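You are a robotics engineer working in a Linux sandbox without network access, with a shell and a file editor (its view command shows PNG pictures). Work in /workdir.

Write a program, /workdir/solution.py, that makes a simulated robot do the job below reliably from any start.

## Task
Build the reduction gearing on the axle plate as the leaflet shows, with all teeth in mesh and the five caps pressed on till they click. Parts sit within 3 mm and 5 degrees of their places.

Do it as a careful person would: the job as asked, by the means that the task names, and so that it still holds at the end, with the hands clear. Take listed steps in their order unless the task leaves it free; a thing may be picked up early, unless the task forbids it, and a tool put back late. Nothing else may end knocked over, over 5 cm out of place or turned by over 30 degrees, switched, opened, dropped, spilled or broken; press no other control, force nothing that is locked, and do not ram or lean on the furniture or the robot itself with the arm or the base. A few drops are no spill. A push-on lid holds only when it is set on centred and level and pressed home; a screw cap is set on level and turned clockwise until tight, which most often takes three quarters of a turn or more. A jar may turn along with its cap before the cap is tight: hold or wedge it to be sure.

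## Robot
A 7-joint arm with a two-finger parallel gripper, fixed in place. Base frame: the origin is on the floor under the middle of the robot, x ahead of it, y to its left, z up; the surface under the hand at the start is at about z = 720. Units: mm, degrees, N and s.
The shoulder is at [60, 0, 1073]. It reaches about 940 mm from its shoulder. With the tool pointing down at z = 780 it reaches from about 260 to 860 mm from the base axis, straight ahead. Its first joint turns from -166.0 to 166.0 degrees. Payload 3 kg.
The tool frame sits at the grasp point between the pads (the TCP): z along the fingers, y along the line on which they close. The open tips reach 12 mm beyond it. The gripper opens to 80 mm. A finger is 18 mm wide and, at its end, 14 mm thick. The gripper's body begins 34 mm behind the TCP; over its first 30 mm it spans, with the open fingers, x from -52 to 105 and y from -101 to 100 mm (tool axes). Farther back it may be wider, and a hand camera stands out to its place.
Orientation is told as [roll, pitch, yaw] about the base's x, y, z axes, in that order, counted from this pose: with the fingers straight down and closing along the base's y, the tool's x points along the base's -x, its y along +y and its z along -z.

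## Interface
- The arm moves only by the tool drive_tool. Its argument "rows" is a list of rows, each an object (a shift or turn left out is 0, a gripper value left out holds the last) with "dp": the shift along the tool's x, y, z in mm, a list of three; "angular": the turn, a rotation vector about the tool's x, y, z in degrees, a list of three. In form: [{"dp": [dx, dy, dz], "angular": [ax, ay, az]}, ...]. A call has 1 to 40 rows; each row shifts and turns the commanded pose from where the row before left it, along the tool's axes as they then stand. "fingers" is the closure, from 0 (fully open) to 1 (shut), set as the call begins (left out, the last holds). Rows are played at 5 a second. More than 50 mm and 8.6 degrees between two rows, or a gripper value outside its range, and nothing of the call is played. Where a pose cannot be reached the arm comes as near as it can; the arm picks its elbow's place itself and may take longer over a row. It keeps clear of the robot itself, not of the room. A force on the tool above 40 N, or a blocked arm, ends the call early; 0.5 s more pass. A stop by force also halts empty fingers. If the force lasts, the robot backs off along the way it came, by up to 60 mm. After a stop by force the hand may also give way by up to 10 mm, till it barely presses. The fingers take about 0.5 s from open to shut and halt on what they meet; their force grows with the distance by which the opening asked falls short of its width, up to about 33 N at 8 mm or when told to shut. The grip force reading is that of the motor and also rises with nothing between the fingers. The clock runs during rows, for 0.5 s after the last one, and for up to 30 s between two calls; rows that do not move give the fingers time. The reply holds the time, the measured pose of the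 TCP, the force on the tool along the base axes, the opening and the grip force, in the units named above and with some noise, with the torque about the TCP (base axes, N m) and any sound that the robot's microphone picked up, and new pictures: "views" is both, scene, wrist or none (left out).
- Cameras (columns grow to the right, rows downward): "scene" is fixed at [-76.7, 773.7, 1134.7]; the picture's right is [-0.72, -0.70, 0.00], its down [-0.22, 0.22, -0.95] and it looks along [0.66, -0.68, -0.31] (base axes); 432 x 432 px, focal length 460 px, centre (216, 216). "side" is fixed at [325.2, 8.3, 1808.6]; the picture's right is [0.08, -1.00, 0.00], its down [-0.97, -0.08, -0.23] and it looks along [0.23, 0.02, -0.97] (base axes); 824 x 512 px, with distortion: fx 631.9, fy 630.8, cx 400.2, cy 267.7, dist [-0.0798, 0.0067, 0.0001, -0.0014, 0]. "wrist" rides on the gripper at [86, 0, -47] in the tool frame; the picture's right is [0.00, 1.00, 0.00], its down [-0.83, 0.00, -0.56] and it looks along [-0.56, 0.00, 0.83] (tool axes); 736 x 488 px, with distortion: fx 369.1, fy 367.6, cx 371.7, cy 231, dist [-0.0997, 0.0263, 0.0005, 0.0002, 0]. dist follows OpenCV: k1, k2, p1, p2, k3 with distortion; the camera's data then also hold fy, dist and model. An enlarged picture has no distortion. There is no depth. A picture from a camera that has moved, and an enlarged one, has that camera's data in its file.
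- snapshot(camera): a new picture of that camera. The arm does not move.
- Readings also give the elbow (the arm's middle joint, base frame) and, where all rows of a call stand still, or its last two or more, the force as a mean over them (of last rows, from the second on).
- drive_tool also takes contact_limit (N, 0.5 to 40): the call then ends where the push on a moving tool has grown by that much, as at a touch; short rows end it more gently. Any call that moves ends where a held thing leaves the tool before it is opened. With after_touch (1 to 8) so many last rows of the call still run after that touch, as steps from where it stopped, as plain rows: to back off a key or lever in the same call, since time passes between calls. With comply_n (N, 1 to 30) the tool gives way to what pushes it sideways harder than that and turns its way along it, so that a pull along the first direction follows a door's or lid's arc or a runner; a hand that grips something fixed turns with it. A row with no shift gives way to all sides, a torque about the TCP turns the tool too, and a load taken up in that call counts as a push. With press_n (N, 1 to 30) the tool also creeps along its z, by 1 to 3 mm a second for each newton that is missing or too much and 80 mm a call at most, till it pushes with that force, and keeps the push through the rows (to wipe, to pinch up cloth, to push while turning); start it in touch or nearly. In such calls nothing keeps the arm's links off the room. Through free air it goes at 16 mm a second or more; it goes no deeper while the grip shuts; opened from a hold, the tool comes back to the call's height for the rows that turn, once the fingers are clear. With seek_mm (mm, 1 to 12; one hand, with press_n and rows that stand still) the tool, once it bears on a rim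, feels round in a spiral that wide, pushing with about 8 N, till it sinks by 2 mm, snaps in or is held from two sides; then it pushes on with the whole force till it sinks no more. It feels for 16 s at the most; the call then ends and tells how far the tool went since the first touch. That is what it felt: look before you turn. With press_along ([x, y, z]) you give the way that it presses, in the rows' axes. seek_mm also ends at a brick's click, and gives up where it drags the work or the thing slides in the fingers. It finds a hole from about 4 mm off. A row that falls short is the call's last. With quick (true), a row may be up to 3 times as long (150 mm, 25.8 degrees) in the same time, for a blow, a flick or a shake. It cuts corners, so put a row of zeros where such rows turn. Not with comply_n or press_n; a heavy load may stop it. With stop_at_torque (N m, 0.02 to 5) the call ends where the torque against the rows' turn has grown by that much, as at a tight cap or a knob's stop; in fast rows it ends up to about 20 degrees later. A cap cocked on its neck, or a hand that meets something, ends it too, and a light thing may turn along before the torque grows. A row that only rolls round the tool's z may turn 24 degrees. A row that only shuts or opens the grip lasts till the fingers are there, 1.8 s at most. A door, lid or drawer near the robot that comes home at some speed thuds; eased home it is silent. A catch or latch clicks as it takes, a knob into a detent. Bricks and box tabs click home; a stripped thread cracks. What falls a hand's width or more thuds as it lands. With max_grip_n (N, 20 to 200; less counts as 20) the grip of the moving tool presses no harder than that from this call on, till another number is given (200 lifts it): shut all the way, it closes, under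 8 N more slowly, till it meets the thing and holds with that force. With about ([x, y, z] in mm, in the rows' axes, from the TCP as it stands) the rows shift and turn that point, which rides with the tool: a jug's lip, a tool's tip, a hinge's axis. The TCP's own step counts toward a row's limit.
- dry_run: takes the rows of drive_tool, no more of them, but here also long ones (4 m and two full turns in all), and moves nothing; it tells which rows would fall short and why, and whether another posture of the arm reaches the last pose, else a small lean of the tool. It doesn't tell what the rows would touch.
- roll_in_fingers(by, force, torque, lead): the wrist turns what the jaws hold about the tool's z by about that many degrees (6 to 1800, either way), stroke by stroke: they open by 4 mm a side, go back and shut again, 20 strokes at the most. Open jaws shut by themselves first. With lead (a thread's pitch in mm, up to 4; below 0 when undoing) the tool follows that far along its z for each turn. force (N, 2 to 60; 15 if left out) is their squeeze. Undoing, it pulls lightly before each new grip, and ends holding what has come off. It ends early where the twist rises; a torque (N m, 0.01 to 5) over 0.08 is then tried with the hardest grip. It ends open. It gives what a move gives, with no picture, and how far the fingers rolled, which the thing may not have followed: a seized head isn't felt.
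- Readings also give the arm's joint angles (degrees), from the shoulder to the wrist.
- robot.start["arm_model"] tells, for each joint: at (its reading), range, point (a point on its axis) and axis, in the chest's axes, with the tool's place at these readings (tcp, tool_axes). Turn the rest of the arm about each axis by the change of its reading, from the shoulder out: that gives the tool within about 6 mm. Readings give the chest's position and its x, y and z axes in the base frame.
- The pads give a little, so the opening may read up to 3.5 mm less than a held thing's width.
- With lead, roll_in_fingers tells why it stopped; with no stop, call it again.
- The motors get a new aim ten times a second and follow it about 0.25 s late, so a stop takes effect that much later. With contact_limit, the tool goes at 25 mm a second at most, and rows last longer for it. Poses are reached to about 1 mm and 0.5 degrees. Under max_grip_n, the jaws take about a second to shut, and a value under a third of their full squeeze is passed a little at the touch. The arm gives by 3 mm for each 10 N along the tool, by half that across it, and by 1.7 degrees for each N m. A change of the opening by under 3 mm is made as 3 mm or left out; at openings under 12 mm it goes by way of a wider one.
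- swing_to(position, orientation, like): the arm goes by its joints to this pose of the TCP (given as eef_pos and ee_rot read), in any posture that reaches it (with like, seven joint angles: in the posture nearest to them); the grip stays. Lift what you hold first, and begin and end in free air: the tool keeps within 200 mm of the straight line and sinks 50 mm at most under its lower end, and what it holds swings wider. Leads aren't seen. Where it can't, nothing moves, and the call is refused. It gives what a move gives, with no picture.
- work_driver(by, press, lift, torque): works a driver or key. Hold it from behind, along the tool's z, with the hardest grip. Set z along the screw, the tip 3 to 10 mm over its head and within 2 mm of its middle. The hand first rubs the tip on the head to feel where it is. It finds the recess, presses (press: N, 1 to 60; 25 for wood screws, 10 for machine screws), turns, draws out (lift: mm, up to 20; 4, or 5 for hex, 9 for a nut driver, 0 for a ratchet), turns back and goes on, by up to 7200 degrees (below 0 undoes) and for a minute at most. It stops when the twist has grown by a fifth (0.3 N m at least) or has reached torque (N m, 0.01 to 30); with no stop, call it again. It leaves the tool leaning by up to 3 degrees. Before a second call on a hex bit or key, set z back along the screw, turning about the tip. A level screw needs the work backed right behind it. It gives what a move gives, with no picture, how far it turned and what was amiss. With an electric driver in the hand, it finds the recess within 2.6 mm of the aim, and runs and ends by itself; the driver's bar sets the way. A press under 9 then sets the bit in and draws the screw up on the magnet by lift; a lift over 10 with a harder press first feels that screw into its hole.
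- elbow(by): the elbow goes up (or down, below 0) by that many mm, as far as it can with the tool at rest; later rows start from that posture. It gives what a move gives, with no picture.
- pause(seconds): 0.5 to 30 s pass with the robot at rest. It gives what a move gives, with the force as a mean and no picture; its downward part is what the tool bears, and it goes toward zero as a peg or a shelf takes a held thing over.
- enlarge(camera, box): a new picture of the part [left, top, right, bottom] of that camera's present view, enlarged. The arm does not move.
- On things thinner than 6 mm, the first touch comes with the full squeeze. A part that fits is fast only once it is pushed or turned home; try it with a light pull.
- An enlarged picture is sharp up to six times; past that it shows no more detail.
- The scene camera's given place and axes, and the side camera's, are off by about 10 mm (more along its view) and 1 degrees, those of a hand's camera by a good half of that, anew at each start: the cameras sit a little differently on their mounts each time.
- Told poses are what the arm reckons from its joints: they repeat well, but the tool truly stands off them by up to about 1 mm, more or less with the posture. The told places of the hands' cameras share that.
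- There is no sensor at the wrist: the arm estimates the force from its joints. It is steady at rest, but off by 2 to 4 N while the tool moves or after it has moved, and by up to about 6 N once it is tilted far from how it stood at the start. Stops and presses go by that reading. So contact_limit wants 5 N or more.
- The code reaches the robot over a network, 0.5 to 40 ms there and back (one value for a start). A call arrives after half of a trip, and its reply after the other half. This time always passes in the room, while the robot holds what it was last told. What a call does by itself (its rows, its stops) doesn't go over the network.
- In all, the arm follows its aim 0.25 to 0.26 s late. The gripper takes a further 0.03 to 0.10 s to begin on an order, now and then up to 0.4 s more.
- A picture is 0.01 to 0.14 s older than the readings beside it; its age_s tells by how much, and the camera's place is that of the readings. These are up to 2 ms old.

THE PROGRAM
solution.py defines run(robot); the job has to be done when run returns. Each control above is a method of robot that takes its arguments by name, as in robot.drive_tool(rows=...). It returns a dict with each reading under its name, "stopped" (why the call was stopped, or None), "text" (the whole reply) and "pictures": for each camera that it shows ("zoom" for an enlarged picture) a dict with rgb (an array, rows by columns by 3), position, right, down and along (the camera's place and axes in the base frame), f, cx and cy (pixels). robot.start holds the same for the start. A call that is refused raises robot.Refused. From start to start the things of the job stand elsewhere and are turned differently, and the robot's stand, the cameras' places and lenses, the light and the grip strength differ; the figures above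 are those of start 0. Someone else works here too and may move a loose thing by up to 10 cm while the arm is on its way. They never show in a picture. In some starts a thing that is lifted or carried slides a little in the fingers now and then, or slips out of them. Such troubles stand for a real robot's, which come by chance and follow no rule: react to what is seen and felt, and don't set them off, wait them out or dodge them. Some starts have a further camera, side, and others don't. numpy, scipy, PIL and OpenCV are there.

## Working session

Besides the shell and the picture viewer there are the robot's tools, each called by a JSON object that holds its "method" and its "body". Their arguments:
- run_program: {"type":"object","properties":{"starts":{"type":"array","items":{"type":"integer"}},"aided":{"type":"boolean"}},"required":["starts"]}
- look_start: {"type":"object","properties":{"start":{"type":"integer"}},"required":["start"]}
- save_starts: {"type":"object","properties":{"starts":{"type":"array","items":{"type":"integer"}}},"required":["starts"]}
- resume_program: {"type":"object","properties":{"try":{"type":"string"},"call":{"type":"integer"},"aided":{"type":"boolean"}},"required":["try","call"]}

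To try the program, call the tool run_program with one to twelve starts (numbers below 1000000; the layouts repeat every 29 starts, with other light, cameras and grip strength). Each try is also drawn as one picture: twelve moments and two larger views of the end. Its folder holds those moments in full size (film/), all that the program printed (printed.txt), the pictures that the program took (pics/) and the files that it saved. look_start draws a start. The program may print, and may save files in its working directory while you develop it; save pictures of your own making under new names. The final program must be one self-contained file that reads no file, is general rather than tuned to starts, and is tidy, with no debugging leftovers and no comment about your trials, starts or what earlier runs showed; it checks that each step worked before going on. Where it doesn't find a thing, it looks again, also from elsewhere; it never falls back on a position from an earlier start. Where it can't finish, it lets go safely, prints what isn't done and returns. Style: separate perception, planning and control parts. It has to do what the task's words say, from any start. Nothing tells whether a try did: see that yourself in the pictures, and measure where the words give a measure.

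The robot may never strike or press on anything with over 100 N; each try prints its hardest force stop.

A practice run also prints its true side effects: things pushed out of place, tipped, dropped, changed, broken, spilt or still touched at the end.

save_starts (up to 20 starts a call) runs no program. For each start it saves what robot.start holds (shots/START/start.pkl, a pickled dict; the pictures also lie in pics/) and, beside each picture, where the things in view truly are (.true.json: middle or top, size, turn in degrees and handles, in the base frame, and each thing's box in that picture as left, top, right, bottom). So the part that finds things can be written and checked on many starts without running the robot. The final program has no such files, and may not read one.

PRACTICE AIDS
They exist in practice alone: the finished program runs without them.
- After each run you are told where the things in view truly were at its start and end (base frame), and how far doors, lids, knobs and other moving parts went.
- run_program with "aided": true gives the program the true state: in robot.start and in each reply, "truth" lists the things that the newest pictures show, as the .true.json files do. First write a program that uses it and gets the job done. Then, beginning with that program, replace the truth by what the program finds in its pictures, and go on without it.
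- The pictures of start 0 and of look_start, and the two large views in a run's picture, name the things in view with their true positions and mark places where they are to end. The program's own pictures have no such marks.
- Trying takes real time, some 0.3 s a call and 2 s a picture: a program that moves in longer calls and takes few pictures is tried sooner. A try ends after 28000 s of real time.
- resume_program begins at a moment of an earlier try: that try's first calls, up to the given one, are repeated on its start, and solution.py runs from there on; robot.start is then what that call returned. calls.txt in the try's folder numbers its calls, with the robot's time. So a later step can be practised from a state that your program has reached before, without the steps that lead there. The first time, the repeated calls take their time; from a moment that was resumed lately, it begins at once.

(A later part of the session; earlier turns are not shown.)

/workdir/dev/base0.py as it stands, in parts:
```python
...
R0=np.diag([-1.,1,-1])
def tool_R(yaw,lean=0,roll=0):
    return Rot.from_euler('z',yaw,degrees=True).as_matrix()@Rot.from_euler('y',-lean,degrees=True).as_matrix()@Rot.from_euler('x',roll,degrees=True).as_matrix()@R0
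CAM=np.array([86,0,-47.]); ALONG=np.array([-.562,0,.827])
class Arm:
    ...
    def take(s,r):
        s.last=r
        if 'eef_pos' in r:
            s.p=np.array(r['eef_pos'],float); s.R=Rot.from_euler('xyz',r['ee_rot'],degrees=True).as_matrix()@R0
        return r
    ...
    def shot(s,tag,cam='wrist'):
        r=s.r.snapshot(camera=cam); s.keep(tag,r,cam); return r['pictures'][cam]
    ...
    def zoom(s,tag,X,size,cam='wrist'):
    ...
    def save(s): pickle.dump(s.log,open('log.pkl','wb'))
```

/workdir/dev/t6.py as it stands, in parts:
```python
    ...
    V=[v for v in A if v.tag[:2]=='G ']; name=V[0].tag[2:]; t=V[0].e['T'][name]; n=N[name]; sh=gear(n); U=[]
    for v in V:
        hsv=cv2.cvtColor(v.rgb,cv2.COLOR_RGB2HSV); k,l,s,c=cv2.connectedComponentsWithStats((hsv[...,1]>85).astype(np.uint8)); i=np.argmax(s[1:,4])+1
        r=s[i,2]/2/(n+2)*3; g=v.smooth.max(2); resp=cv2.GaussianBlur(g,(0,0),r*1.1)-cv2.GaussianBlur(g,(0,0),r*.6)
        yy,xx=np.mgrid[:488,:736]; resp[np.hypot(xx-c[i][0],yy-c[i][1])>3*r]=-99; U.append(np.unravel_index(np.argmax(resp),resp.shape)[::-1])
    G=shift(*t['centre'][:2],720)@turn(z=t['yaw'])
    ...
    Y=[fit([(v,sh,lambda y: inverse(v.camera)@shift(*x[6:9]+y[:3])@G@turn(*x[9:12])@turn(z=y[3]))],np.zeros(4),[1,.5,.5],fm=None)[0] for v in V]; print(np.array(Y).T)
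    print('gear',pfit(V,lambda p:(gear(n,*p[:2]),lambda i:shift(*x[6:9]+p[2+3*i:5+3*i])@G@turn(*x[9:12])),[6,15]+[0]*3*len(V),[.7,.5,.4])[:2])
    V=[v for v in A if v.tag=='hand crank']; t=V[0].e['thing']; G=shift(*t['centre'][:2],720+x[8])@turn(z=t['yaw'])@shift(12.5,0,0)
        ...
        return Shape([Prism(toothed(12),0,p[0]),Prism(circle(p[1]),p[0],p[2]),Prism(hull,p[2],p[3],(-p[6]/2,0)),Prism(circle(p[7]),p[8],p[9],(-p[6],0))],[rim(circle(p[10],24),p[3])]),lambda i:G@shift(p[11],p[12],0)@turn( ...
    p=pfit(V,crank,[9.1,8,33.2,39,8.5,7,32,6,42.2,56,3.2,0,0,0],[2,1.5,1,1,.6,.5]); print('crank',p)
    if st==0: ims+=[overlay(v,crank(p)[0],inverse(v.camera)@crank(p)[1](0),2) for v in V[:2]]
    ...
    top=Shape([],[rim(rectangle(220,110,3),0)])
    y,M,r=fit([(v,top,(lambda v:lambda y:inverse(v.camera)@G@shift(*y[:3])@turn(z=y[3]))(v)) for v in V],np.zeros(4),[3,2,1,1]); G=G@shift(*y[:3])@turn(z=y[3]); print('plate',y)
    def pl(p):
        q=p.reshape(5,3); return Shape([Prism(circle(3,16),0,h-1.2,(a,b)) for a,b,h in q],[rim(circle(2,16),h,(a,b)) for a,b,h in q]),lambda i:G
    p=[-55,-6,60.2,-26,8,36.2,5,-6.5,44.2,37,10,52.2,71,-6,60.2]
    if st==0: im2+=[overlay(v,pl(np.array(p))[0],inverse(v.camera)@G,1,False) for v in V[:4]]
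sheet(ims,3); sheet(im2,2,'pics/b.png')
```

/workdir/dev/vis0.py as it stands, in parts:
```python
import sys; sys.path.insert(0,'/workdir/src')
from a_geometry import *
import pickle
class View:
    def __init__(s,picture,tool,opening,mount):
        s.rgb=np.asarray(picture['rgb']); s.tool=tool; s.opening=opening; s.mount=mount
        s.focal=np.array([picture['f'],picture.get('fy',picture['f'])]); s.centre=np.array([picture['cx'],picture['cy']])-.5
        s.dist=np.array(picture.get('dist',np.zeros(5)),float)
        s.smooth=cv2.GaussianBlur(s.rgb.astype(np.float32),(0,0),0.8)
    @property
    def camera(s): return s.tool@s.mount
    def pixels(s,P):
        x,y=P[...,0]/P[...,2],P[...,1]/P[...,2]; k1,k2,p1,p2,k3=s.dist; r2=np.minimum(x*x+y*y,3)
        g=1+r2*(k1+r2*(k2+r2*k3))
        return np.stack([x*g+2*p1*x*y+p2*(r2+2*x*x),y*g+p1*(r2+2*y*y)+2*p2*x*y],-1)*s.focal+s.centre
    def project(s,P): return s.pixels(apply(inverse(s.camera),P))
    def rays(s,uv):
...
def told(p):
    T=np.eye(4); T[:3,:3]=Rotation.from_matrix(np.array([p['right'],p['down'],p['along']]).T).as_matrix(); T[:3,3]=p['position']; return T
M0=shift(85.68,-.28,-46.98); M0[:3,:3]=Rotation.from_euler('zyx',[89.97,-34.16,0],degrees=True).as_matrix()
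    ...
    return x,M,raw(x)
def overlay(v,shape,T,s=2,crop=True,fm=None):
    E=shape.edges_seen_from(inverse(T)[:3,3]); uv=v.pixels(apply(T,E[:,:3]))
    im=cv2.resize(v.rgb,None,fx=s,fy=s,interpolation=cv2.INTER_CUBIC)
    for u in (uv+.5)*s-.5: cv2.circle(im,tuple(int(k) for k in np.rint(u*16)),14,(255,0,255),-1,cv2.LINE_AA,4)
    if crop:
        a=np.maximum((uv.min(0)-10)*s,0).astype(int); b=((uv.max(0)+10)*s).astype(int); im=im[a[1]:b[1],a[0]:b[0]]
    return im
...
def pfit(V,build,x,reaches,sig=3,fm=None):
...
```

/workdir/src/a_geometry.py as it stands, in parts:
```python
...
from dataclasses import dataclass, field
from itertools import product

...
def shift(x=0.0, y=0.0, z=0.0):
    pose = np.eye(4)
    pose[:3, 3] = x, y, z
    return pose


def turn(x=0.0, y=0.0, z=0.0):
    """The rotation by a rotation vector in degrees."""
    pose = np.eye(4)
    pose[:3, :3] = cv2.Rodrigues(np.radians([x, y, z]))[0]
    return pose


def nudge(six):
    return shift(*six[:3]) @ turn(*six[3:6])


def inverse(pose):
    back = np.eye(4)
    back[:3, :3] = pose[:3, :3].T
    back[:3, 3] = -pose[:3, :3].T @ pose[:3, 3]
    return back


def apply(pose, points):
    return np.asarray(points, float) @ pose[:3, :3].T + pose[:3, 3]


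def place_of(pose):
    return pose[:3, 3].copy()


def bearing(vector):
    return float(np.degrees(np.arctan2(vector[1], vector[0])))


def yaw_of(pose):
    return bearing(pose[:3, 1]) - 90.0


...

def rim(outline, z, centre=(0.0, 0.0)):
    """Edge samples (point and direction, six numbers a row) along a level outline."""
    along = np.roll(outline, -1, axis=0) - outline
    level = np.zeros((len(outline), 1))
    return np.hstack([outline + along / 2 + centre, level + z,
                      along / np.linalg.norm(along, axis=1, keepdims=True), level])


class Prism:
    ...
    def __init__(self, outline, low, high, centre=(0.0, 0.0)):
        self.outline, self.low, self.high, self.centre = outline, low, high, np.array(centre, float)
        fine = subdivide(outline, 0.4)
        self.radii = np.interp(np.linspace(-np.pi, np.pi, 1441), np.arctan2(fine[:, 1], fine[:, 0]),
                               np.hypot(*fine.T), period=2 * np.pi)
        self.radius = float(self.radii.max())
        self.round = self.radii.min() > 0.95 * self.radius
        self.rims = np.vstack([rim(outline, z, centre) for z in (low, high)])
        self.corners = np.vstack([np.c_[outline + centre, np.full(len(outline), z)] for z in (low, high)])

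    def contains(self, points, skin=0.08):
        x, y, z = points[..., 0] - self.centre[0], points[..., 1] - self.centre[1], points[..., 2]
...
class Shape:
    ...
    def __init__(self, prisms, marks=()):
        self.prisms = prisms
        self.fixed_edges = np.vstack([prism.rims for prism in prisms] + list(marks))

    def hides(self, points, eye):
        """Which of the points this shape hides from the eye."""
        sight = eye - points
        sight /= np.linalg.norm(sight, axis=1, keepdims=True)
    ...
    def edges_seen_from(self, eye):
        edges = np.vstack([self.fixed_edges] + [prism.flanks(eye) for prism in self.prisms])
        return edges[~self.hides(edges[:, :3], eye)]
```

View /workdir/pics/b.png

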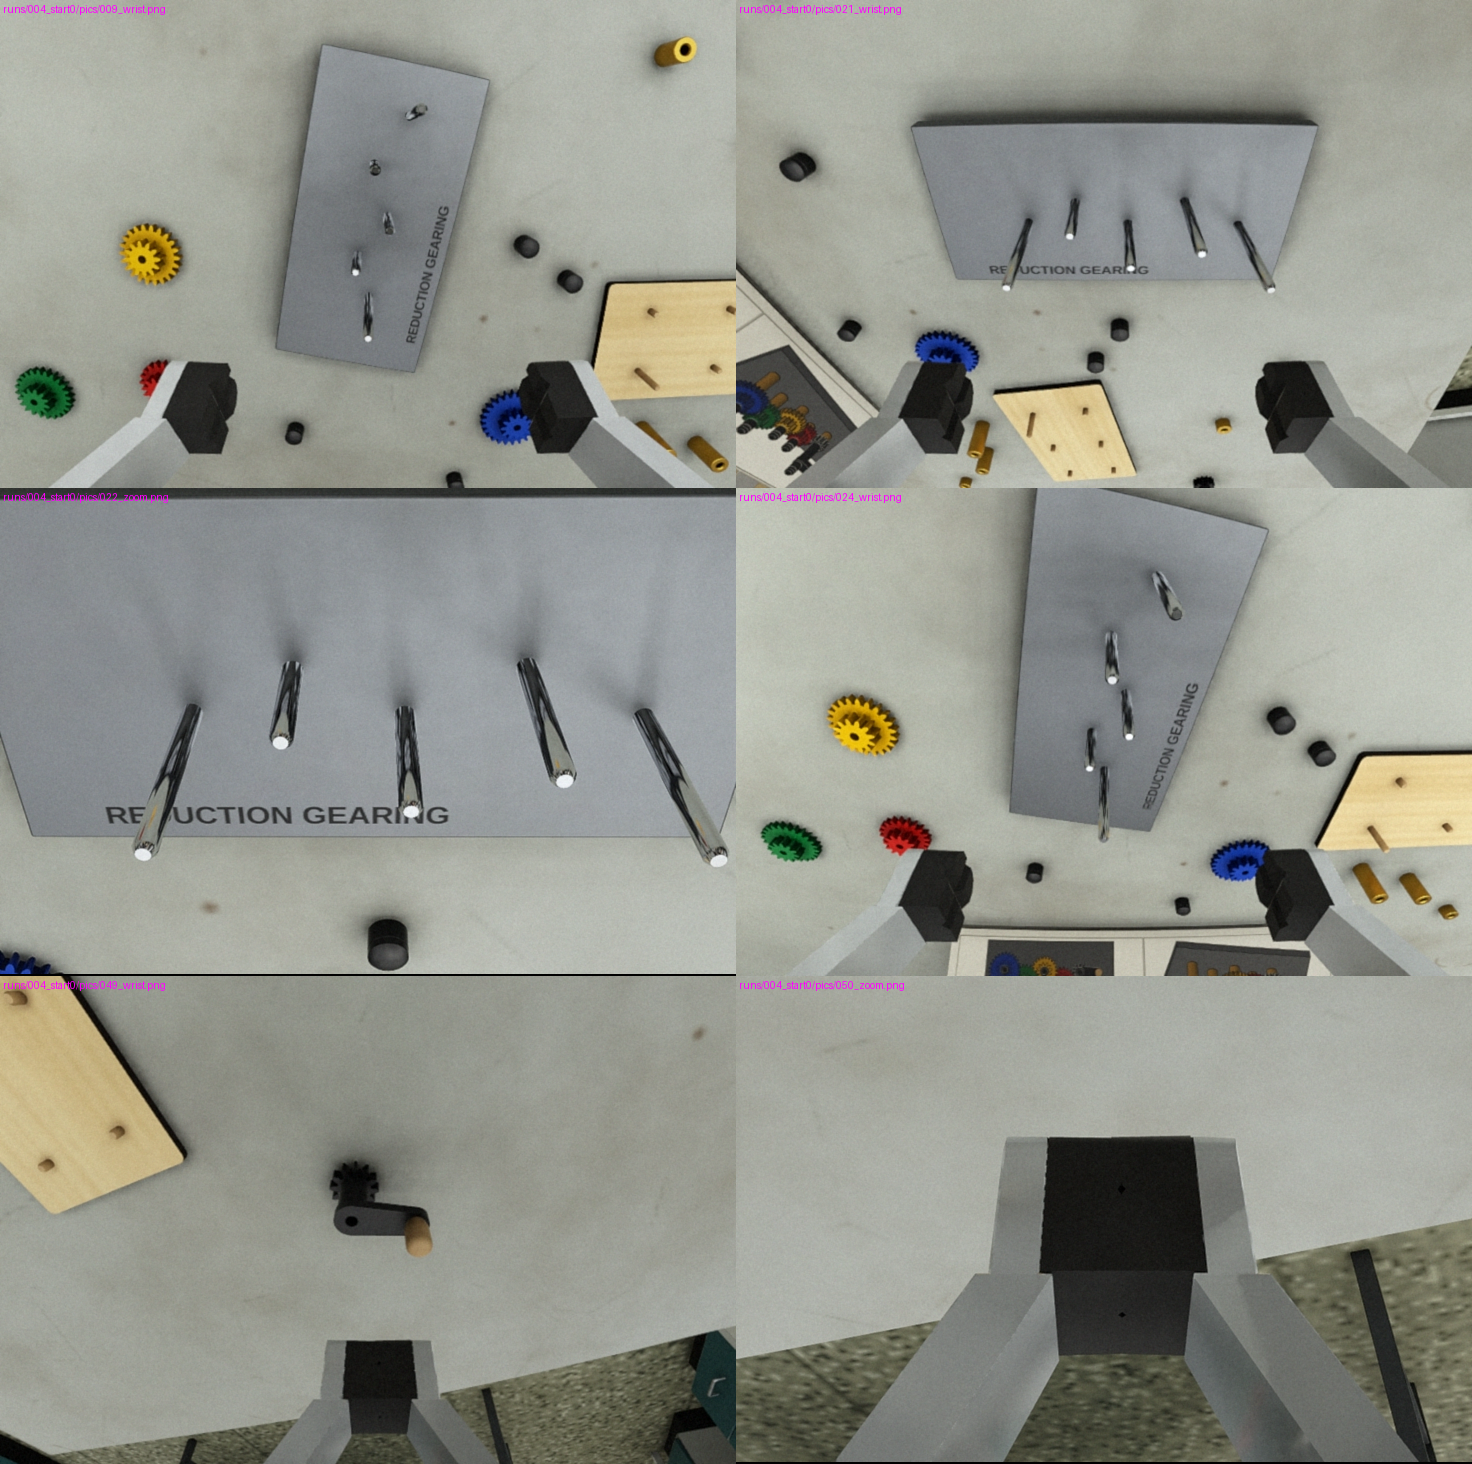

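```bash
cd /workdir; python3 - <<'E'
s=open('dev/t6.py').read()
s=s.replace("np.mgrid[:488,:736]","np.indices(g.shape)")
s=s.replace("    if st==0: im2+=","""    p=np.array(p).reshape(5,3)
    for j in range(5):
        obs=[]
        for w in V:
            u=w.project(apply(G,p[j])); m=cv2.morphologyEx((w.smooth.min(2)>205).astype(np.uint8),cv2.MORPH_OPEN,cv2.getStructuringElement(cv2.MORPH_ELLIPSE,(9,9))); n,l,s,c=cv2.connectedComponentsWithStats(m)
            if n<2: continue
            k=np.argmin(np.linalg.norm(c[1:]-u,axis=1))+1
            if np.linalg.norm(c[k]-u)<w.focal[0]/25 and 300<s[k,4]<900: obs.append((w,c[k]))
        if obs:
            s=least_squares(lambda X:np.r_[np.concatenate([w.project(apply(G,X))-c for w,c in obs]),(X[2]-p[j,2])*.2],p[j],loss='soft_l1',f_scale=.5); p[j]=s.x; print('  tip',s.x,len(obs),abs(s.fun).mean().round(2))
    p=pfit(V,pl,p.ravel(),[.8,.6,.5,.4]); print(p, np.linalg.norm(np.diff(p.reshape(5,3)[:,:2],axis=0),axis=1))
    if st==0: im2+=""")
open('dev/t6.py','w').write(s)
E
python3 dev/t6.py
```

```text
0 [ -0.98   8.9  -55.65   2.76  -0.19  -2.29  -0.36  -0.48  -8.67   1.05  -0.73   1.27] [0.26, 0.24, 0.24, 0.27, 0.24, 0.27, 0.24, 0.28, 0.24, 0.21]
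[[-0.28  0.81 -0.37 -0.39 -0.03  0.66  0.1  -1.25  0.12 -0.04]
 [-1.05 -0.18 -0.53 -0.07 -0.22 -0.18  0.18  0.44 -0.41 -0.01]
 [-2.74 -1.48  0.85 -1.68  0.42 -1.45  1.61  0.98  2.51  0.08]
 [ 0.57  0.25  0.07  0.06  0.07 -0.57 -0.04 -0.03  0.56 -0.1 ]]
res 0.2783908230654923
gear [ 6.13 14.71]
res 0.19570776374408694
crank [ 9.22  8.37 30.77 38.43  8.16  8.54 31.06  6.74 44.79 55.19  4.03  0.39 -0.25 -2.1 ]
res 0.12010966020995831
cap [ 9.13  4.01 14.91 -0.77 -0.44]
res 0.14085757609778438
spacer [ 9.26  1.78 23.04  0.07  0.67  6.99 26.11  4.1   3.3 ]
plate [ 0.14  0.48  0.81 -0.25]
  tip [-31.19   8.3   36.2 ] 1 0.0
  tip [12.35 -9.45 45.84] 3 0.34
res 0.3249594067490088
[-55.37  -6.16  58.1  -30.97   8.37  36.44  12.02  -9.22  46.1   36.95   9.88  53.06  70.62  -6.12  60.43] [28.4  46.44 31.4  37.28]
8 [ -1.07  28.02 -86.53   3.82   0.4    0.87  -0.66   0.65  -9.66  -1.23   0.78  -1.49] [0.26, 0.26, 0.25, 0.26, 0.26, 0.27, 0.26, 0.24, 0.25, 0.24]
[[ 0.2   0.7   0.09 -0.32  0.05  0.06 -0.13 -0.79 -0.21 -1.07]
 [ 0.72 -0.2   0.2   0.34  0.28 -0.03 -0.05  0.25 -0.31  0.28]
 [ 2.09 -1.79 -0.69 -0.49 -0.49  0.1  -2.    0.75 -2.64  2.02]
 [-0.24 -0.42 -0.01  0.16 -0.1  -0.24 -0.39  0.03 -0.21  0.41]]
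res 0.2739957531514476
gear [ 5.78 15.12]
res 0.22720538030730636
crank [ 8.75  9.43 38.14 38.17 10.3   8.   34.73  6.75 40.26 55.68  2.1   1.65  0.5  -0.42]
res 0.11723457678655025
cap [ 9.1   2.4  14.13  0.08 -0.08]
plate [-0.8   2.48  3.8  -0.74]
  tip [-31.47   2.13  36.2 ] 2 0.02
res 0.34050972917744193
[-54.24  -6.06  60.14 -30.98   2.24  36.88   4.76  -7.08  42.09  37.23  10.55  52.12  71.9   -6.69  59.62] [24.69 36.94 36.95 38.71]
12 [ -0.99  17.61 -62.22   3.03   0.3   -0.12  -0.67   0.55  -8.97  -1.39  -1.58  -0.95] [0.3, 0.28, 0.28, 0.27, 0.3, 0.29, 0.26, 0.32, 0.26, 0.23]
[[ 0.21  0.22  0.9  -0.89  0.05 -1.35  0.11 -0.51 -0.29 -0.24]
 [ 0.65  0.63  1.48  0.21 -0.97  1.28 -0.26  0.22  0.19  0.11]
 [ 1.73  0.3  -3.81 -2.09  1.71  4.17  2.72  0.56  0.08  0.5 ]
 [ 1.8   1.18 -0.91  0.59 -1.02  1.67 -0.25  0.04 -1.22  0.09]]
res 0.25768049306805696
gear [ 6.06 14.92]
res 0.1952706269791663
crank [ 9.16  7.17 38.68 38.65  9.88  7.37 32.65  7.69 47.48 52.41  5.66 -0.01 -0.19  0.54]
res 0.11353726883090536
cap [ 9.44  3.28 14.7   0.06 -0.07]
res 0.12475239630540177
spacer [ 8.33  0.42 24.38 -0.14  1.99  7.69 25.62  4.5   3.3 ]
plate [ 1.93 -1.84 -3.36 -0.02]
  tip [-34.84  11.    36.2 ] 2 0.35
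  tip [10.52 -7.18 44.2 ] 1 0.0
res 0.4189078259413102
[-54.66  -6.48  60.79 -34.87  11.15  36.55  10.64  -7.17  44.61  35.92  10.38  51.2   71.1   -5.74  57.44] [26.5  49.07 30.77 38.69]
```

```bash
cd /workdir; python3 - <<'E'
s=open('src/a_geometry.py').read()
s=s.replace('''for z in (low, high)])

    def contains''','''for z in (low, high)])
        self.pieces = [np.r_[piece, piece + len(outline)] for piece in convex_pieces(outline)]

    def contains''')
s=s.replace('''def rim(outline''','''def convex_pieces(outline):
    """Corner numbers of the convex pieces of an outline: itself, or a gear's core and teeth."""
    numbers = np.arange(len(outline))
    outline = outline.astype(np.float32)
    if cv2.contourArea(outline) > 0.98 * cv2.contourArea(cv2.convexHull(outline)):
        return [numbers]
    teeth = numbers.reshape(-1, 8)
    return list(teeth) + [teeth[:, [0, -1]].ravel()]


def rim(outline''')
open('src/a_geometry.py','w').write(s)
E
cat > src/c_vision.py <<'E'
from b_models import *  # BUILD
# ======================================================================================
# Perception: pictures, and fitting models to them
# ======================================================================================


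class Lens:
    """What is learnt about the hand camera: its place on the tool and its colour cast."""

    def __init__(self, picture, tool):
        self.told_mounts = []
        self.white = np.ones(3)
        self.mount = inverse(tool) @ self.told_pose(picture)
        self.doubt = 16.0

    @staticmethod
    def told_pose(picture):
        pose = shift(*picture["position"])
        axes = np.array([picture["right"], picture["down"], picture["along"]]).T
        pose[:3, :3] = Rotation.from_matrix(axes).as_matrix()
        return pose

    def tool_pose(self, picture, reading):
        """The tool's pose as the mean of its reading and of what the camera's told place implies."""
        told = self.told_pose(picture)
        self.told_mounts.append(inverse(reading) @ told)
        return mean_pose([reading, told @ inverse(mean_pose(self.told_mounts))])

    def learn_white(self, views):
        """Takes the bare table, which fills most of the upper half of these views, as grey."""
        pixels = np.vstack([view.smooth[:len(view.smooth) // 2:4, ::4].reshape(-1, 3) for view in views])
        self.white = np.median(pixels / (pixels.mean(axis=1, keepdims=True) + 1e-3), axis=0)


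class View:
    """A picture of the hand camera, whole or enlarged, with all that relates it to the room."""

    def __init__(self, picture, tool, opening, lens):
        self.rgb = np.ascontiguousarray(picture["rgb"], np.uint8)
        self.smooth = cv2.GaussianBlur(self.rgb.astype(np.float32), (0, 0), 0.8)
        self.size = np.array(self.rgb.shape[1::-1])
        self.focal = np.array([picture["f"], picture.get("fy", picture["f"])], float)
        self.centre = np.array([picture["cx"], picture["cy"]]) - 0.5
        self.distortion = np.array(picture.get("dist", np.zeros(5)), float)
        self.tool, self.opening, self.lens = tool, opening, lens

    @property
    def camera(self):
        return self.tool @ self.lens.mount

    def pixels(self, points):
        """Where points that are given in the camera's frame lie in the picture."""
        depth = np.maximum(points[..., 2], 1.0)
        x, y = points[..., 0] / depth, points[..., 1] / depth
        if self.distortion.any():
            k1, k2, p1, p2, k3 = self.distortion
            r2 = np.minimum(x * x + y * y, 3.0)
            gain = 1 + r2 * (k1 + r2 * (k2 + r2 * k3))
            x, y = (x * gain + 2 * p1 * x * y + p2 * (r2 + 2 * x * x),
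                    y * gain + 2 * p2 * x * y + p1 * (r2 + 2 * y * y))
        return np.stack([x, y], axis=-1) * self.focal + self.centre

    def project(self, points):
        return self.pixels(apply(inverse(self.camera), points))

    def rays(self, pixels):
        matrix = np.array([[self.focal[0], 0, self.centre[0]], [0, self.focal[1], self.centre[1]], [0, 0, 1]])
        flat = cv2.undistortPointsIter(np.array(pixels, float).reshape(-1, 1, 2), matrix, self.distortion,
                                       None, None, (3, 30, 1e-6)).reshape(-1, 2)
        return np.c_[flat, np.ones(len(flat))] @ self.camera[:3, :3].T

    def on_level(self, pixels, z):
        """The points at height z that these pixels show."""
        eye, rays = place_of(self.camera), self.rays(pixels)
        return eye + rays * ((z - eye[2]) / np.minimum(rays[:, 2:], -0.02))

    def scale_at(self, point):
        """Pixels for each mm at this point."""
        return self.focal[0] / max(apply(inverse(self.camera), point)[2], 20.0)

    def frames(self, pixels, border=4):
        return ((pixels > border) & (pixels < self.size - 1 - border)).all(axis=-1)

    def fingers_hide(self, points, margin):
        """Which of the points, given in the camera's frame, lie behind a finger."""
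        points = apply(self.lens.mount, points)
        sight = place_of(self.lens.mount) - points + 1e-9
        hidden = np.zeros(len(points), bool)
        for low, high in finger_boxes(self.opening):
            first, second = (low - margin - points) / sight, (high + margin - points) / sight
            hidden |= np.minimum(first, second).max(axis=1).clip(0) < np.maximum(first, second).min(axis=1)
        return hidden

    def shows(self, points):
        points = apply(inverse(self.camera), np.atleast_2d(points))
        return self.frames(self.pixels(points)) & ~self.fingers_hide(points, self.lens.doubt)

    def hand_mask(self):
        mask = np.zeros(self.rgb.shape[:2], np.uint8)
        for low, high in finger_boxes(self.opening):
            corners = np.array(list(product(*zip(low - self.lens.doubt, high + self.lens.doubt))))
            pixels = self.pixels(apply(inverse(self.lens.mount), corners)).clip(-2e4, 2e4)
            cv2.fillConvexPoly(mask, cv2.convexHull(pixels.astype(np.int32)), 1)
        return mask > 0

    @cached_property
    def balanced(self):
        """The picture with the table's colour and brightness brought to one."""
        colours = cv2.GaussianBlur(self.smooth, (0, 0), 0.6) / self.lens.white.astype(np.float32)
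        return colours / np.float32(np.percentile(colours[::4, ::4, 1], 70) + 1e-3)

    @cached_property
    def tints(self):
        """For each colour that the things have, where the picture shows it."""
        hue, saturation, value = cv2.split(cv2.cvtColor(self.balanced, cv2.COLOR_RGB2HSV))
        chroma = saturation * value
        vivid = (saturation > 0.3) & (chroma > 0.09)
        warm = (hue > 18) & (hue < 68)
        return {
            "red": vivid & ((hue < 16) | (hue > 335)),
            "yellow": warm & (chroma > 0.1) & (saturation > 0.6),
            "green": vivid & (hue > 100) & (hue < 175),
            "blue": vivid & (saturation > 0.4) & (hue > 205) & (hue < 255),
            "wood": warm & (saturation > 0.17) & (saturation <= 0.6) & (value > 0.4),
            "black": (value < 0.45) & (chroma < 0.1),
        }


def sample(image, pixels):
    pixels = pixels.astype(np.float32)
    return cv2.remap(image, pixels[..., 0], pixels[..., 1], cv2.INTER_LINEAR, borderMode=cv2.BORDER_REPLICATE)


class EdgeMatch:
    """For each visible edge sample of a shape, the picture's edge that lies across from it."""

    def __init__(self, view, shape, pose, reach, margin):
        """pose is the shape's in the camera's frame; edges are sought up to reach mm away."""
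        edges = shape.edges_seen_from(place_of(inverse(pose)))
        seen = apply(pose, edges[:, :3])
        keep = (seen[:, 2] > 20) & view.frames(view.pixels(seen)) & ~view.fingers_hide(seen, margin)
        edges, seen = edges[keep], seen[keep]
        self.view, self.points, self.scale = view, edges[:, :3], view.focal[0] / seen[:, 2]
        pixels = view.pixels(seen)
        along = view.pixels(apply(pose, self.points + 0.1 * edges[:, 3:])) - pixels
        along /= np.linalg.norm(along, axis=1, keepdims=True) + 1e-12
        self.normals = along[:, ::-1] * (1, -1)
        self.found, self.weights = pixels, np.zeros(0)
        if len(edges):
            offsets, self.weights = self.seek(pixels, along, int(max(3, reach * np.median(self.scale))))
            self.found = pixels + self.normals * offsets[:, None]

    def seek(self, pixels, along, span):
        steps = np.arange(-span - 2, span + 3)
        line = pixels[:, None] + self.normals[:, None] * steps[:, None]
        profile = sum(sample(self.view.smooth, line + k * along[:, None]) for k in (-1.5, 0, 1.5)) / 3
        slope = np.linalg.norm(profile[:, 2:] - profile[:, :-2], axis=2) / 2
        inner = slope[:, 1:-1]
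        peaks = (inner >= slope[:, 2:]) & (inner > slope[:, :-2])
        best = np.argmax(np.sqrt(inner) * peaks * np.exp(-0.7 * (steps[2:-2] / span) ** 2), axis=1)
        rows = np.arange(len(best))
        before, top, after = (slope[rows, best + k] for k in range(3))
        fine = (0.5 * (before - after) / np.minimum(before - 2 * top + after, -1e-6)).clip(-0.5, 0.5)
        return steps[2:-2][best] + fine, ((top - 1.5) / 5).clip(0, 1) * peaks[rows, best]

    def misses(self, pose):
        """By how many pixels the shape's edges miss those of the picture at this pose."""
        return ((self.view.pixels(apply(pose, self.points)) - self.found) * self.normals).sum(axis=1)


def fit_edges(items, start, reaches, spread, margin=2.0):
    """Fits numbers so that shapes' edges fall on those of the pictures.

    items holds (view, shape, function from the numbers to the shape's pose in the camera's frame);
    spread tells how far each number is thought to lie from its start. Gives the numbers and their
    support: the share of the visible edges that the pictures bear out.
    """
    start = np.array(start, float)
    numbers, stiffness = start.copy(), 1 / np.square(spread)
    for reach in reaches:
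        matches = [EdgeMatch(view, shape, posed(numbers), reach, margin) for view, shape, posed in items]
        strength = np.concatenate([match.weights for match in matches])
        scale = np.concatenate([match.scale for match in matches])
        if len(strength) < 8:
            return numbers, 0.0

        def misses(trial):
            return np.concatenate([match.misses(item[2](trial)) for match, item in zip(matches, items)])

        tolerance = np.maximum(0.5, reach * scale / 4)
        miss = misses(numbers)
        slopes = np.array([(misses(numbers + step) - miss) * 1e3 for step in np.eye(len(numbers)) * 1e-3]).T
        for leniency in (3, 2, 1, 1, 1):
            weights = strength / (1 + (miss / (tolerance * leniency)) ** 2) ** 2 / (3 * tolerance) ** 2
            step = -np.linalg.solve(slopes.T @ (slopes * weights[:, None]) + np.diag(stiffness),
                                    slopes.T @ (weights * miss) + stiffness * (numbers - start))
            numbers, miss = numbers + step, miss + slopes @ step
    return numbers, float(np.mean(strength * (np.abs(miss) < np.maximum(0.8, 0.2 * scale))))


def moved(pose, six, pivot=(0.0, 0.0, 0.0)):
    """The pose shifted and turned in the axes in which it is given, about a point of its own."""
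    centre = apply(pose, pivot)
    return shift(*centre) @ nudge(six) @ shift(*-centre) @ pose


def refine_pose(views, shape, pose, reaches, spread, margin=2.0):
    """The pose of one shape, fitted by its edges, and its support."""
    def seen_by(view):
        back = inverse(view.camera)
        return lambda six: back @ moved(pose, six, shape.middle)

    six, support = fit_edges([(view, shape, seen_by(view)) for view in views], np.zeros(6), reaches, spread, margin)
    return moved(pose, six, shape.middle), support


class Outline:
    """The patch of one colour around a point of a view, to which silhouettes are fitted."""

    SCALE = 3.0

    def __init__(self, view, mask, point, radius):
        self.view, self.back = view, inverse(view.camera)
        self.factor = self.SCALE / view.scale_at(point)
        side = int(2 * radius * self.SCALE)
        self.origin = view.project(point) * self.factor - side / 2
        warp = np.c_[np.eye(2) * self.factor, -self.origin]
        self.known = cv2.warpAffine((~view.hand_mask()).astype(np.float32), warp, (side, side))
        self.mask = cv2.warpAffine(mask.astype(np.float32), warp, (side, side)) * self.known

    def draw(self, shape, pose):
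        canvas = np.zeros(self.mask.shape, np.uint8)
        for prism in shape.prisms:
            pixels = self.view.pixels(apply(self.back @ pose, prism.corners)) * self.factor - self.origin
            pixels = np.rint(pixels.clip(-2e3, 2e3) * 16).astype(np.int32)
            for piece in prism.pieces:
                cv2.fillConvexPoly(canvas, cv2.convexHull(pixels[piece]), 1, cv2.LINE_8, 4)
        return canvas

    def difference(self, shape, pose, blur):
        gap = (self.draw(shape, pose) - self.mask) * self.known
        side = max(8, int(len(gap) / (blur * self.SCALE)))
        return cv2.GaussianBlur(cv2.resize(gap, (side, side), interpolation=cv2.INTER_AREA), (0, 0), 1.0).ravel()

    def fit(self, shape, pose, spread, blurs):
        """The pose near this one whose silhouette covers the patch best."""
        spread = np.array(spread, float)
        free = np.flatnonzero(spread > 0.1)
        steps = np.diag([0.7, 0.7, 0.7, 2.5, 2.5, 2.5])[free]
        six = np.zeros(6)
        for blur in blurs:
            def gap(trial):
                return self.difference(shape, moved(pose, trial, shape.middle), blur) * blur

            slopes = np.array([(gap(six + step) - gap(six - step)) / (2 * step.sum()) for step in steps]).T
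            stiffness = 1 / spread[free] ** 2
            step = np.linalg.solve(slopes.T @ slopes + np.diag(stiffness + 1e-3),
                                   slopes.T @ gap(six) + stiffness * six[free])
            six[free] -= step / max(1.0, np.abs(step / steps.sum(axis=1)).max() / 8)
        return moved(pose, six, shape.middle)

    def agreement(self, shape, pose):
        """Near 1 where the colour fills the silhouette and ends at its border."""
        drawn = self.draw(shape, pose)
        around = cv2.dilate(drawn, cv2.getStructuringElement(cv2.MORPH_ELLIPSE, (9, 9))) - drawn
        border = cv2.erode(drawn, np.ones((3, 3))) - cv2.erode(drawn, np.ones((7, 7)))

        def filled(region):
            return float((self.mask * region).sum() / ((self.known * region).sum() + 10))

        return min(filled(border), filled(drawn) + 0.08) - filled(around)
E
python3 - <<'E'
s=open('/workdir/src/a_geometry.py').read()
s=s.replace("from itertools import product","from functools import cached_property\nfrom itertools import product")
s=s.replace('''def bearing(''','''def mean_pose(poses):
    mean = np.mean(poses, axis=0)
    left, _, right = np.linalg.svd(mean[:3, :3])
    mean[:3, :3] = left @ right
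    return mean


def bearing(''')
s=s.replace('''+ list(marks))
''','''+ list(marks))
        corners = self.fixed_edges[:, :3]
        self.middle = (corners.min(axis=0) + corners.max(axis=0)) / 2
        self.radius = float(np.linalg.norm(corners - self.middle, axis=1).max())
''')
open('/workdir/src/a_geometry.py','w').write(s)
E
cat > src/b_models.py <<'E'
from a_geometry import *  # BUILD
def finger_boxes(opening):
    """The two fingers as boxes (lowest and highest corner) in the tool's frame."""
    half = opening / 2
    boxes = []
    for width, inner, outer, back, front in ((9, 0, 14, -6.5, 12), (10, 4, 20, -14, -6.5), (11, 8, 27, -35, -14)):
        boxes.append((np.array([-width, half + inner, back]), np.array([width, half + outer, front])))
        boxes.append((np.array([-width, -half - outer, back]), np.array([width, -half - inner, front])))
    return boxes
E
python3 - <<'E'
s=open('/workdir/dev/vis0.py').read()
i=s.index('def overlay'); 
head='''import sys; sys.path.insert(0,'/workdir/src')
from c_vision import *
import pickle,time
np.set_printoptions(precision=2,suppress=True,linewidth=170)
M0=shift(85.68,-.28,-46.98); M0[:3,:3]=Rotation.from_euler('zyx',[89.97,-34.16,0],degrees=True).as_matrix()
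def load(f,M=M0):
    V=[]; L=None
    for e in pickle.load(open(f,'rb')):
        T=shift(*e['p']); T[:3,:3]=e['R']
        if L is None: L=Lens(e['pic'],T); L.mount=M; L.told_mounts=[M0]*20; L.doubt=3
        v=View(e['pic'],L.tool_pose(e['pic'],T),e['w'],L); v.e=e; v.tag=e['tag']; V.append(v)
    L.learn_white(V[:3])
    return V
def search(v,sh,T,reach,fm):
    m=EdgeMatch(v,sh,T,reach,2); return m.points,m.found,m.normals,m.weights,m.scale
'''
open('/workdir/dev/vis0.py','w').write(head+s[i:])
s=open('/workdir/dev/t6.py').read()
a=s.index("    for v in V:\n        hsv"); b=s.index("    print('gear'")
s=s[:a]+'''    G=shift(*t['centre'][:2],720)@turn(z=t['yaw']); t0=time.time(); S=[]
    for v in V:
        o=Outline(v,v.tints[name.split()[0]],G[:3,3],50)
        P=o.fit(sh,G,[50,50,50,0,0,0],[4,4,4,3,2,2,1,1,.7,.7]); ag=o.agreement(sh,P)
        P,sup=refine_pose([v],sh,P,[1.2,.8,.5],[5,5,5,1,1,5]); U.append(inverse(v.camera)@P); S.append((ag,sup))
    print(np.array(S).T,time.time()-t0)
    def mk(v): return lambda x: inverse(v.tool@M0@nudge(x[:6]))@shift(*x[6:9])@G@turn(*x[9:12])
    E=sh.fixed_edges[::20,:3]
    s=least_squares(lambda x:np.concatenate([(v.pixels(apply(mk(v)(x),E))-v.pixels(apply(u,E))).ravel() for v,u in zip(V,U)]),np.zeros(12)); x=s.x; print(st,x,abs(s.fun).mean())
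    Mt=M0@nudge(x[:6]); pickle.dump(Mt,open(f'dev/cal{st}.pkl','wb')); A[0].lens.mount=Mt
    G1=shift(*x[6:9])@G@turn(*x[9:12])
    print(np.array([(v.camera@u)[:3,3]-G1[:3,3] for v,u in zip(V,U)]).T)
'''+s[b:]
s=s.replace("y,M,r=fit([(v,top,(lambda v:lambda y:inverse(v.camera)@G@shift(*y[:3])@turn(z=y[3]))(v)) for v in V],np.zeros(4),[3,2,1,1]); G=G@shift(*y[:3])@turn(z=y[3]); print('plate',y)","G2,sup=refine_pose(V,top,G,[3,2,1,1],[9,9,9,.01,.01,9]); print('plate',(G2-G)[:3,3],yaw_of(G2),sup); G=G2")
s=s.replace("p=[-55,-6,60.2,-26,8,36.2,5,-6.5,44.2,37,10,52.2,71,-6,60.2]","p=[-58,-6,60.2,-30,8,36.2,1,-6.5,44.2,33,10,52.2,68,-6,60.2]")
open('/workdir/dev/t6.py','w').write(s)
E
python3 dev/t6.py
```

```text
[[0.92 0.91 0.88 0.89 0.88 0.9  0.92 0.94 0.15 0.93]
 [0.93 0.94 0.92 0.92 0.93 0.94 1.   0.95 0.11 0.95]] 0.5345211029052734
0 [ 0.03 -3.56 -0.42  0.19 -0.31 -1.95 -0.17  0.02 -3.69 -0.41 -0.19  1.85] 3.734010141330789
[[  0.43  -1.23  -0.45   1.25  -0.42  -1.41  -1.74  -0.23   1.92  -1.51]
 [  0.78  -0.04  -1.68  -0.84  -1.67   0.04   0.69   0.32   2.79   0.37]
 [  2.29   2.26   1.93   1.97   2.19   2.19   3.3    1.31 -32.5    2.04]]
res 0.09431025039424935
gear [ 5.87 14.9 ]
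res 0.17004852847706428
crank [ 9.8   7.98 33.69 40.    9.    7.01 32.77  5.98 42.04 57.42  2.99 -0.22  0.33  1.23]
res 0.07977439592506103
cap [ 7.52  0.82 12.83 -0.62  0.12]
res 0.11036466216457627
spacer [ 8.06  0.85 26.53  0.12  1.06  8.14 26.4   3.24  3.22]
plate [ 0.65 -0.79  0.33] -189.95047073351571 0.45872369408607483
res 0.2809012812104753
[-57.84  -6.46  59.37 -30.04   7.78  35.71   0.77  -6.08  44.91  33.09   9.93  52.94  68.97  -5.96  60.54] [31.24 33.79 36.07 39.24]
[[0.8  0.83 0.69 0.69 0.69 0.81 0.91 0.77 0.77 0.78]
 [0.94 0.92 0.91 0.9  0.91 0.93 0.98 0.93 0.99 0.93]] 0.4606924057006836
8 [ -0.19   7.26 -14.97   0.03   0.42  -0.17  -0.59   0.66   0.03   0.02  -0.03  -0.42] 0.4817800165042825
[[-0.01 -0.01 -0.06  0.03 -0.08 -0.2   0.11 -0.29  0.07 -0.16]
 [-0.02  0.03 -0.06  0.08  0.03 -0.03 -0.06  0.26 -0.21 -0.  ]
 [ 0.11  0.32  0.14  0.16  0.2   0.22  0.49  0.02  0.42  0.29]]
res 0.026790505509329494
gear [ 5.99 14.97]
res 0.09727447415105758
crank [ 8.65  7.92 33.01 38.67  9.06  7.04 31.95  6.11 43.04 55.94  3.24 -0.1  -0.71 -0.49]
res 0.058833849790051504
cap [ 7.48 -0.29 11.96 -0.57  0.86]
plate [-0.62  0.52 -0.35] -91.71687541811289 0.7033507227897644
  tip [-52.19  -7.13  60.13] 2 0.3
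  tip [-22.59   6.54  36.2 ] 2 0.02
res 0.1585420859055499
[-52.2   -7.04  60.12 -22.69   6.66  35.65   0.98  -5.93  43.5   33.97   9.86  51.89  67.81  -6.55  59.76] [32.54 26.81 36.57 37.61]
[[0.91 0.91 0.89 0.86 0.88 0.91 0.93 0.95 0.93 0.92]
 [0.91 0.9  0.88 0.88 0.89 0.91 0.97 0.9  0.98 0.91]] 0.48053503036499023
12 [ 0.32  1.66  3.36 -0.29  0.01 -0.25 -0.57  0.43 -0.14 -0.04  0.03  0.4 ] 0.42095053434071783
[[ 0.04  0.12  0.08  0.01  0.1  -0.06 -0.07  0.14  0.03  0.14]
 [-0.09  0.02 -0.01 -0.03 -0.04  0.06  0.09 -0.23  0.12 -0.03]
 [ 0.02 -0.03 -0.13  0.22 -0.06 -0.11  0.05 -0.18  0.13 -0.2 ]]
res 0.040941638507257266
gear [ 5.87 14.88]
res 0.0692848091669031
crank [ 8.88  8.1  32.81 38.83  9.02  7.06 31.94  6.14 41.64 55.88  3.21 -0.27  0.29  0.13]
res 0.06572763842665674
cap [ 7.45 -0.24 11.86 -0.43 -0.15]
res 0.051098812304821745
spacer [ 7.98 -0.14 25.4  -0.04  0.3   7.98 25.42  4.21  3.3 ]
plate [-0.25  0.33  0.18] -89.86252935740683 0.6284098029136658
res 0.18687257407309982
[-57.94  -6.87  59.56 -28.47   7.36  32.57   0.57  -6.84  43.59  34.22   9.92  50.41  67.74  -6.05  60.74] [32.72 32.33 37.59 37.13]
```

```bash
cd /workdir; python3 - <<'E'
s=open('/workdir/dev/t6.py').read()
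s=s.replace("p=[-58,-6,60.2,-30,8,36.2,1,-6.5,44.2,33,10,52.2,68,-6,60.2]","p=[-52.2,-7,60,-22.8,6.6,36,8,-8,44,41,7,52,76,-8,60]")
s=s.replace("v.tints[name.split()[0]]","v.tints[name.split()[0]]|v.tints['wood']")
s=s.replace("print(np.array(S).T,time.time()-t0)","").replace("[9.1,8,33.2,39,8.5,7,32","[9,8,33,39,9,7,32")
open('/workdir/dev/t6.py','w').write(s)
E
python3 dev/t6.py
```

```text
0 [-0.94 -2.02 -1.17  0.04 -0.23 -0.07 -0.19 -0.47  0.09 -0.08 -0.04  0.07] 0.4496075633821198
[[ 0.01 -0.04 -0.03  0.05  0.02 -0.2  -0.02  0.1   0.01 -0.32]
 [ 0.07  0.01  0.02  0.08  0.01  0.09 -0.17  0.17 -0.12  0.06]
 [ 0.33  0.29 -0.03  0.01  0.22  0.23  0.42 -0.24  0.42  0.5 ]]
res 0.033127910656283774
gear [ 5.9  14.88]
res 0.08488314213133799
crank [ 8.91  7.85 32.86 38.87  9.04  6.96 32.02  6.08 42.29 55.88  3.22  0.19 -0.42  0.04]
res 0.05960973231753706
cap [ 7.47 -0.27 11.74 -0.5  -0.86]
res 0.06365359020326339
spacer [ 7.99 -0.2  25.37  0.35 -0.03  8.   25.31  3.32  3.27]
plate [-0.13 -0.25 -0.01] -191.57751549822007 0.6935741901397705
  tip [-51.89  -7.05  60.  ] 1 0.0
  tip [-22.5   6.7  36. ] 1 0.0
  tip [ 8.53 -7.69 44.07] 3 0.35
  tip [41.81  7.76 52.  ] 2 0.04
  tip [76.5  -8.33 60.03] 2 0.38
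res 0.1250113294702163
[-51.92  -6.91  59.95 -22.59   6.77  35.72   8.53  -7.59  43.59  41.65   7.92  51.83  76.55  -8.33  60.01] [32.36 34.27 36.57 38.49]
8 [ -0.19   7.26 -14.97   0.03   0.42  -0.17  -0.59   0.66   0.03   0.02  -0.03  -0.42] 0.4817839711815546
[[-0.01 -0.01 -0.06  0.03 -0.08 -0.2   0.11 -0.29  0.07 -0.16]
 [-0.02  0.03 -0.06  0.08  0.03 -0.03 -0.06  0.26 -0.21 -0.  ]
 [ 0.11  0.32  0.14  0.16  0.2   0.22  0.49  0.02  0.42  0.29]]
res 0.026789580007358406
gear [ 5.99 14.97]
res 0.0959837880485411
crank [ 8.64  7.91 33.01 38.67  9.06  7.04 31.95  6.11 43.05 55.94  3.24 -0.11 -0.71 -0.49]
res 0.05880579170937648
cap [ 7.48 -0.29 11.96 -0.57  0.86]
plate [-0.62  0.52 -0.35] -91.71690350568231 0.7033507227897644
  tip [-52.19  -7.13  60.13] 2 0.3
  tip [-22.62   6.65  36.  ] 2 0.02
  tip [ 8.71 -7.93 44.  ] 1 0.0
  tip [41.7   7.46 52.15] 4 0.29
  tip [76.67 -8.92 60.  ] 1 0.0
res 0.12649815525070604
[-52.2   -7.04  60.12 -22.69   6.68  35.65   8.57  -8.21  44.07  41.72   7.22  52.08  76.59  -9.03  60.2 ] [32.54 34.63 36.56 38.48]
12 [ 0.32  1.66  3.36 -0.29  0.01 -0.25 -0.57  0.43 -0.14 -0.04  0.03  0.4 ] 0.42095053434071783
[[ 0.04  0.12  0.08  0.01  0.1  -0.06 -0.07  0.14  0.03  0.14]
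 [-0.09  0.02 -0.01 -0.03 -0.04  0.06  0.09 -0.23  0.12 -0.03]
 [ 0.02 -0.03 -0.13  0.22 -0.06 -0.11  0.05 -0.18  0.13 -0.2 ]]
res 0.040941638507257266
gear [ 5.87 14.88]
res 0.07008946666589133
crank [ 8.88  8.1  32.81 38.83  9.02  7.06 31.94  6.14 41.68 55.89  3.21 -0.27  0.29  0.13]
res 0.06572763842665674
cap [ 7.45 -0.24 11.86 -0.43 -0.15]
res 0.051098812304821745
spacer [ 7.98 -0.14 25.4  -0.04  0.3   7.98 25.42  4.21  3.3 ]
plate [-0.25  0.33  0.18] -89.86252935740683 0.6284098029136658
  tip [-51.86  -7.02  59.81] 2 0.34
  tip [-22.25   6.62  36.  ] 2 0.37
  tip [ 8.84 -7.9  44.  ] 1 0.0
  tip [41.9   7.65 51.75] 4 0.07
res 0.12351977123260438
[-51.92  -6.88  59.7  -22.48   6.79  35.43   8.79  -7.74  43.39  41.88   7.66  51.47  76.72  -8.62  59.66] [32.47 34.47 36.5  38.45]
```

View /workdir/pics/b.png

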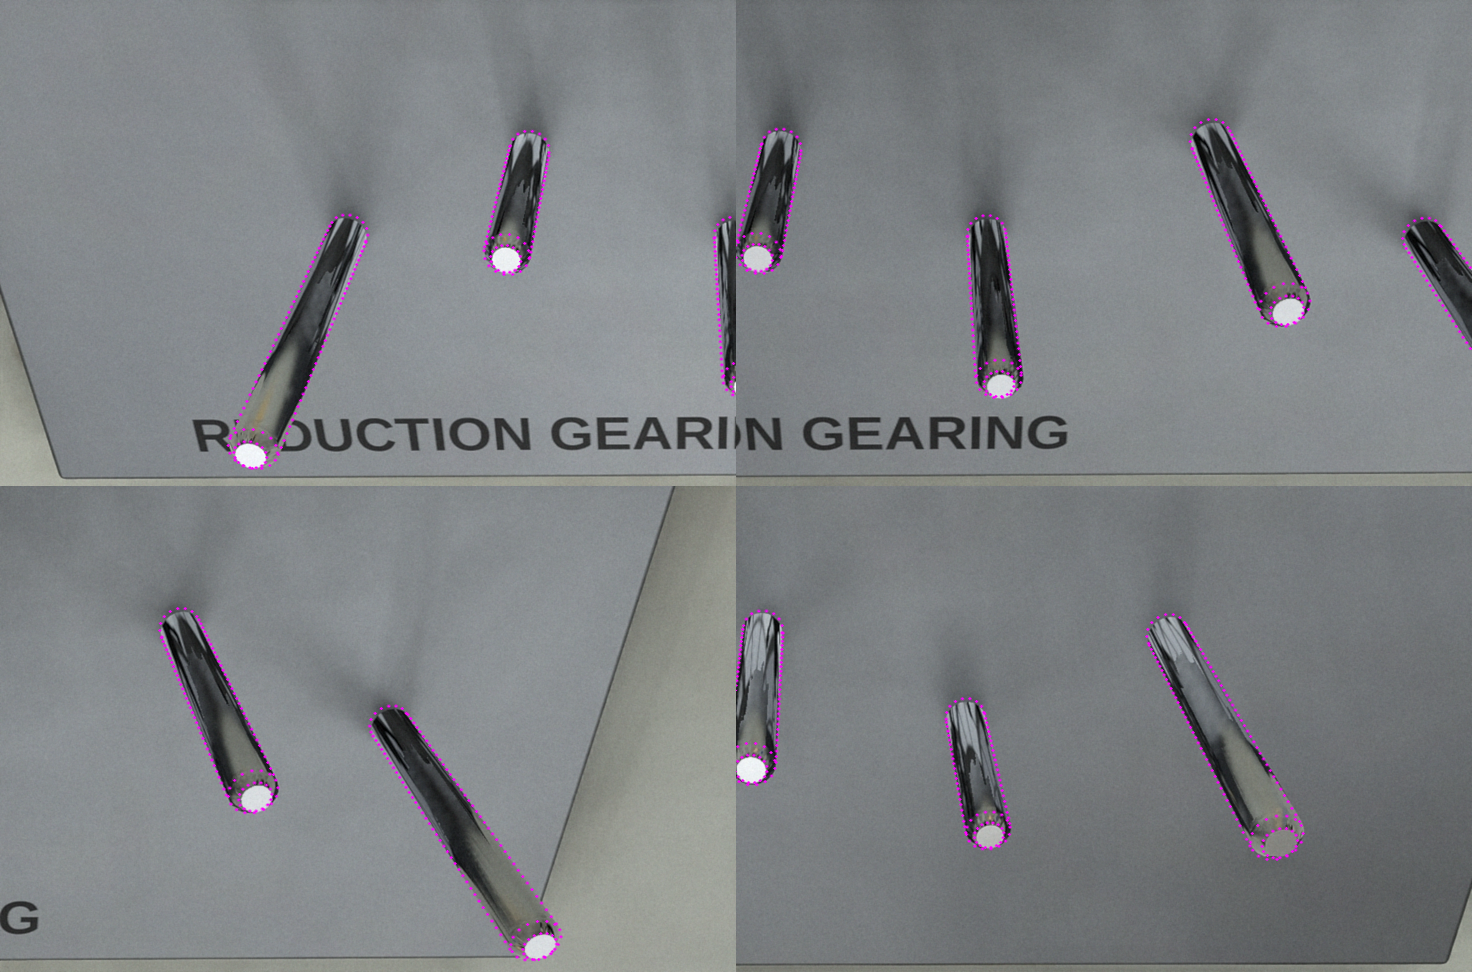

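```bash
cd /workdir; cat > dev/e5.py <<'E'
def run(robot):
    a=Arm(robot)
    def swing(p,yaw,lean=0):
        R=tool_R(yaw,lean); az=np.degrees(np.arctan2(p[1],p[0]-60)); q7=(az-yaw+225)%360-225
        try: r=a.take(robot.swing_to(position=list(map(float,p)),orientation=Rot.from_matrix(R@R0).as_euler('xyz',degrees=True).tolist(),like=[az,20,0,120,0,40,float(np.clip(q7,-205,115))]))
        except robot.Refused as e: print('refused',p,yaw,lean,e); return False
        return True
    def look(c,d,yaw,lean=0): return swing(np.array(c)-tool_R(yaw,lean)@(CAM+d*ALONG),yaw,lean)
    for x,y,lean in ((430,420,-15),(430,100,-15),(430,-220,-15),(620,-220,-5),(620,100,-5),(620,420,-5)):
        swing([x,y,1030],0,lean); a.shot('survey')
    for t in robot.start['truth']:
        if t['tilt']:
            c=np.array(t['centre'])
            for yaw,lean in ((30,0),(-40,0),(110,0),(30,-15)):
                if look(c,190,yaw,lean): a.zoom('lying',c,90)
    a.log[0]['all']=robot.start['truth']; a.save()
E
cat dev/base0.py dev/e5.py > solution.py
```

```text
(no output)
```

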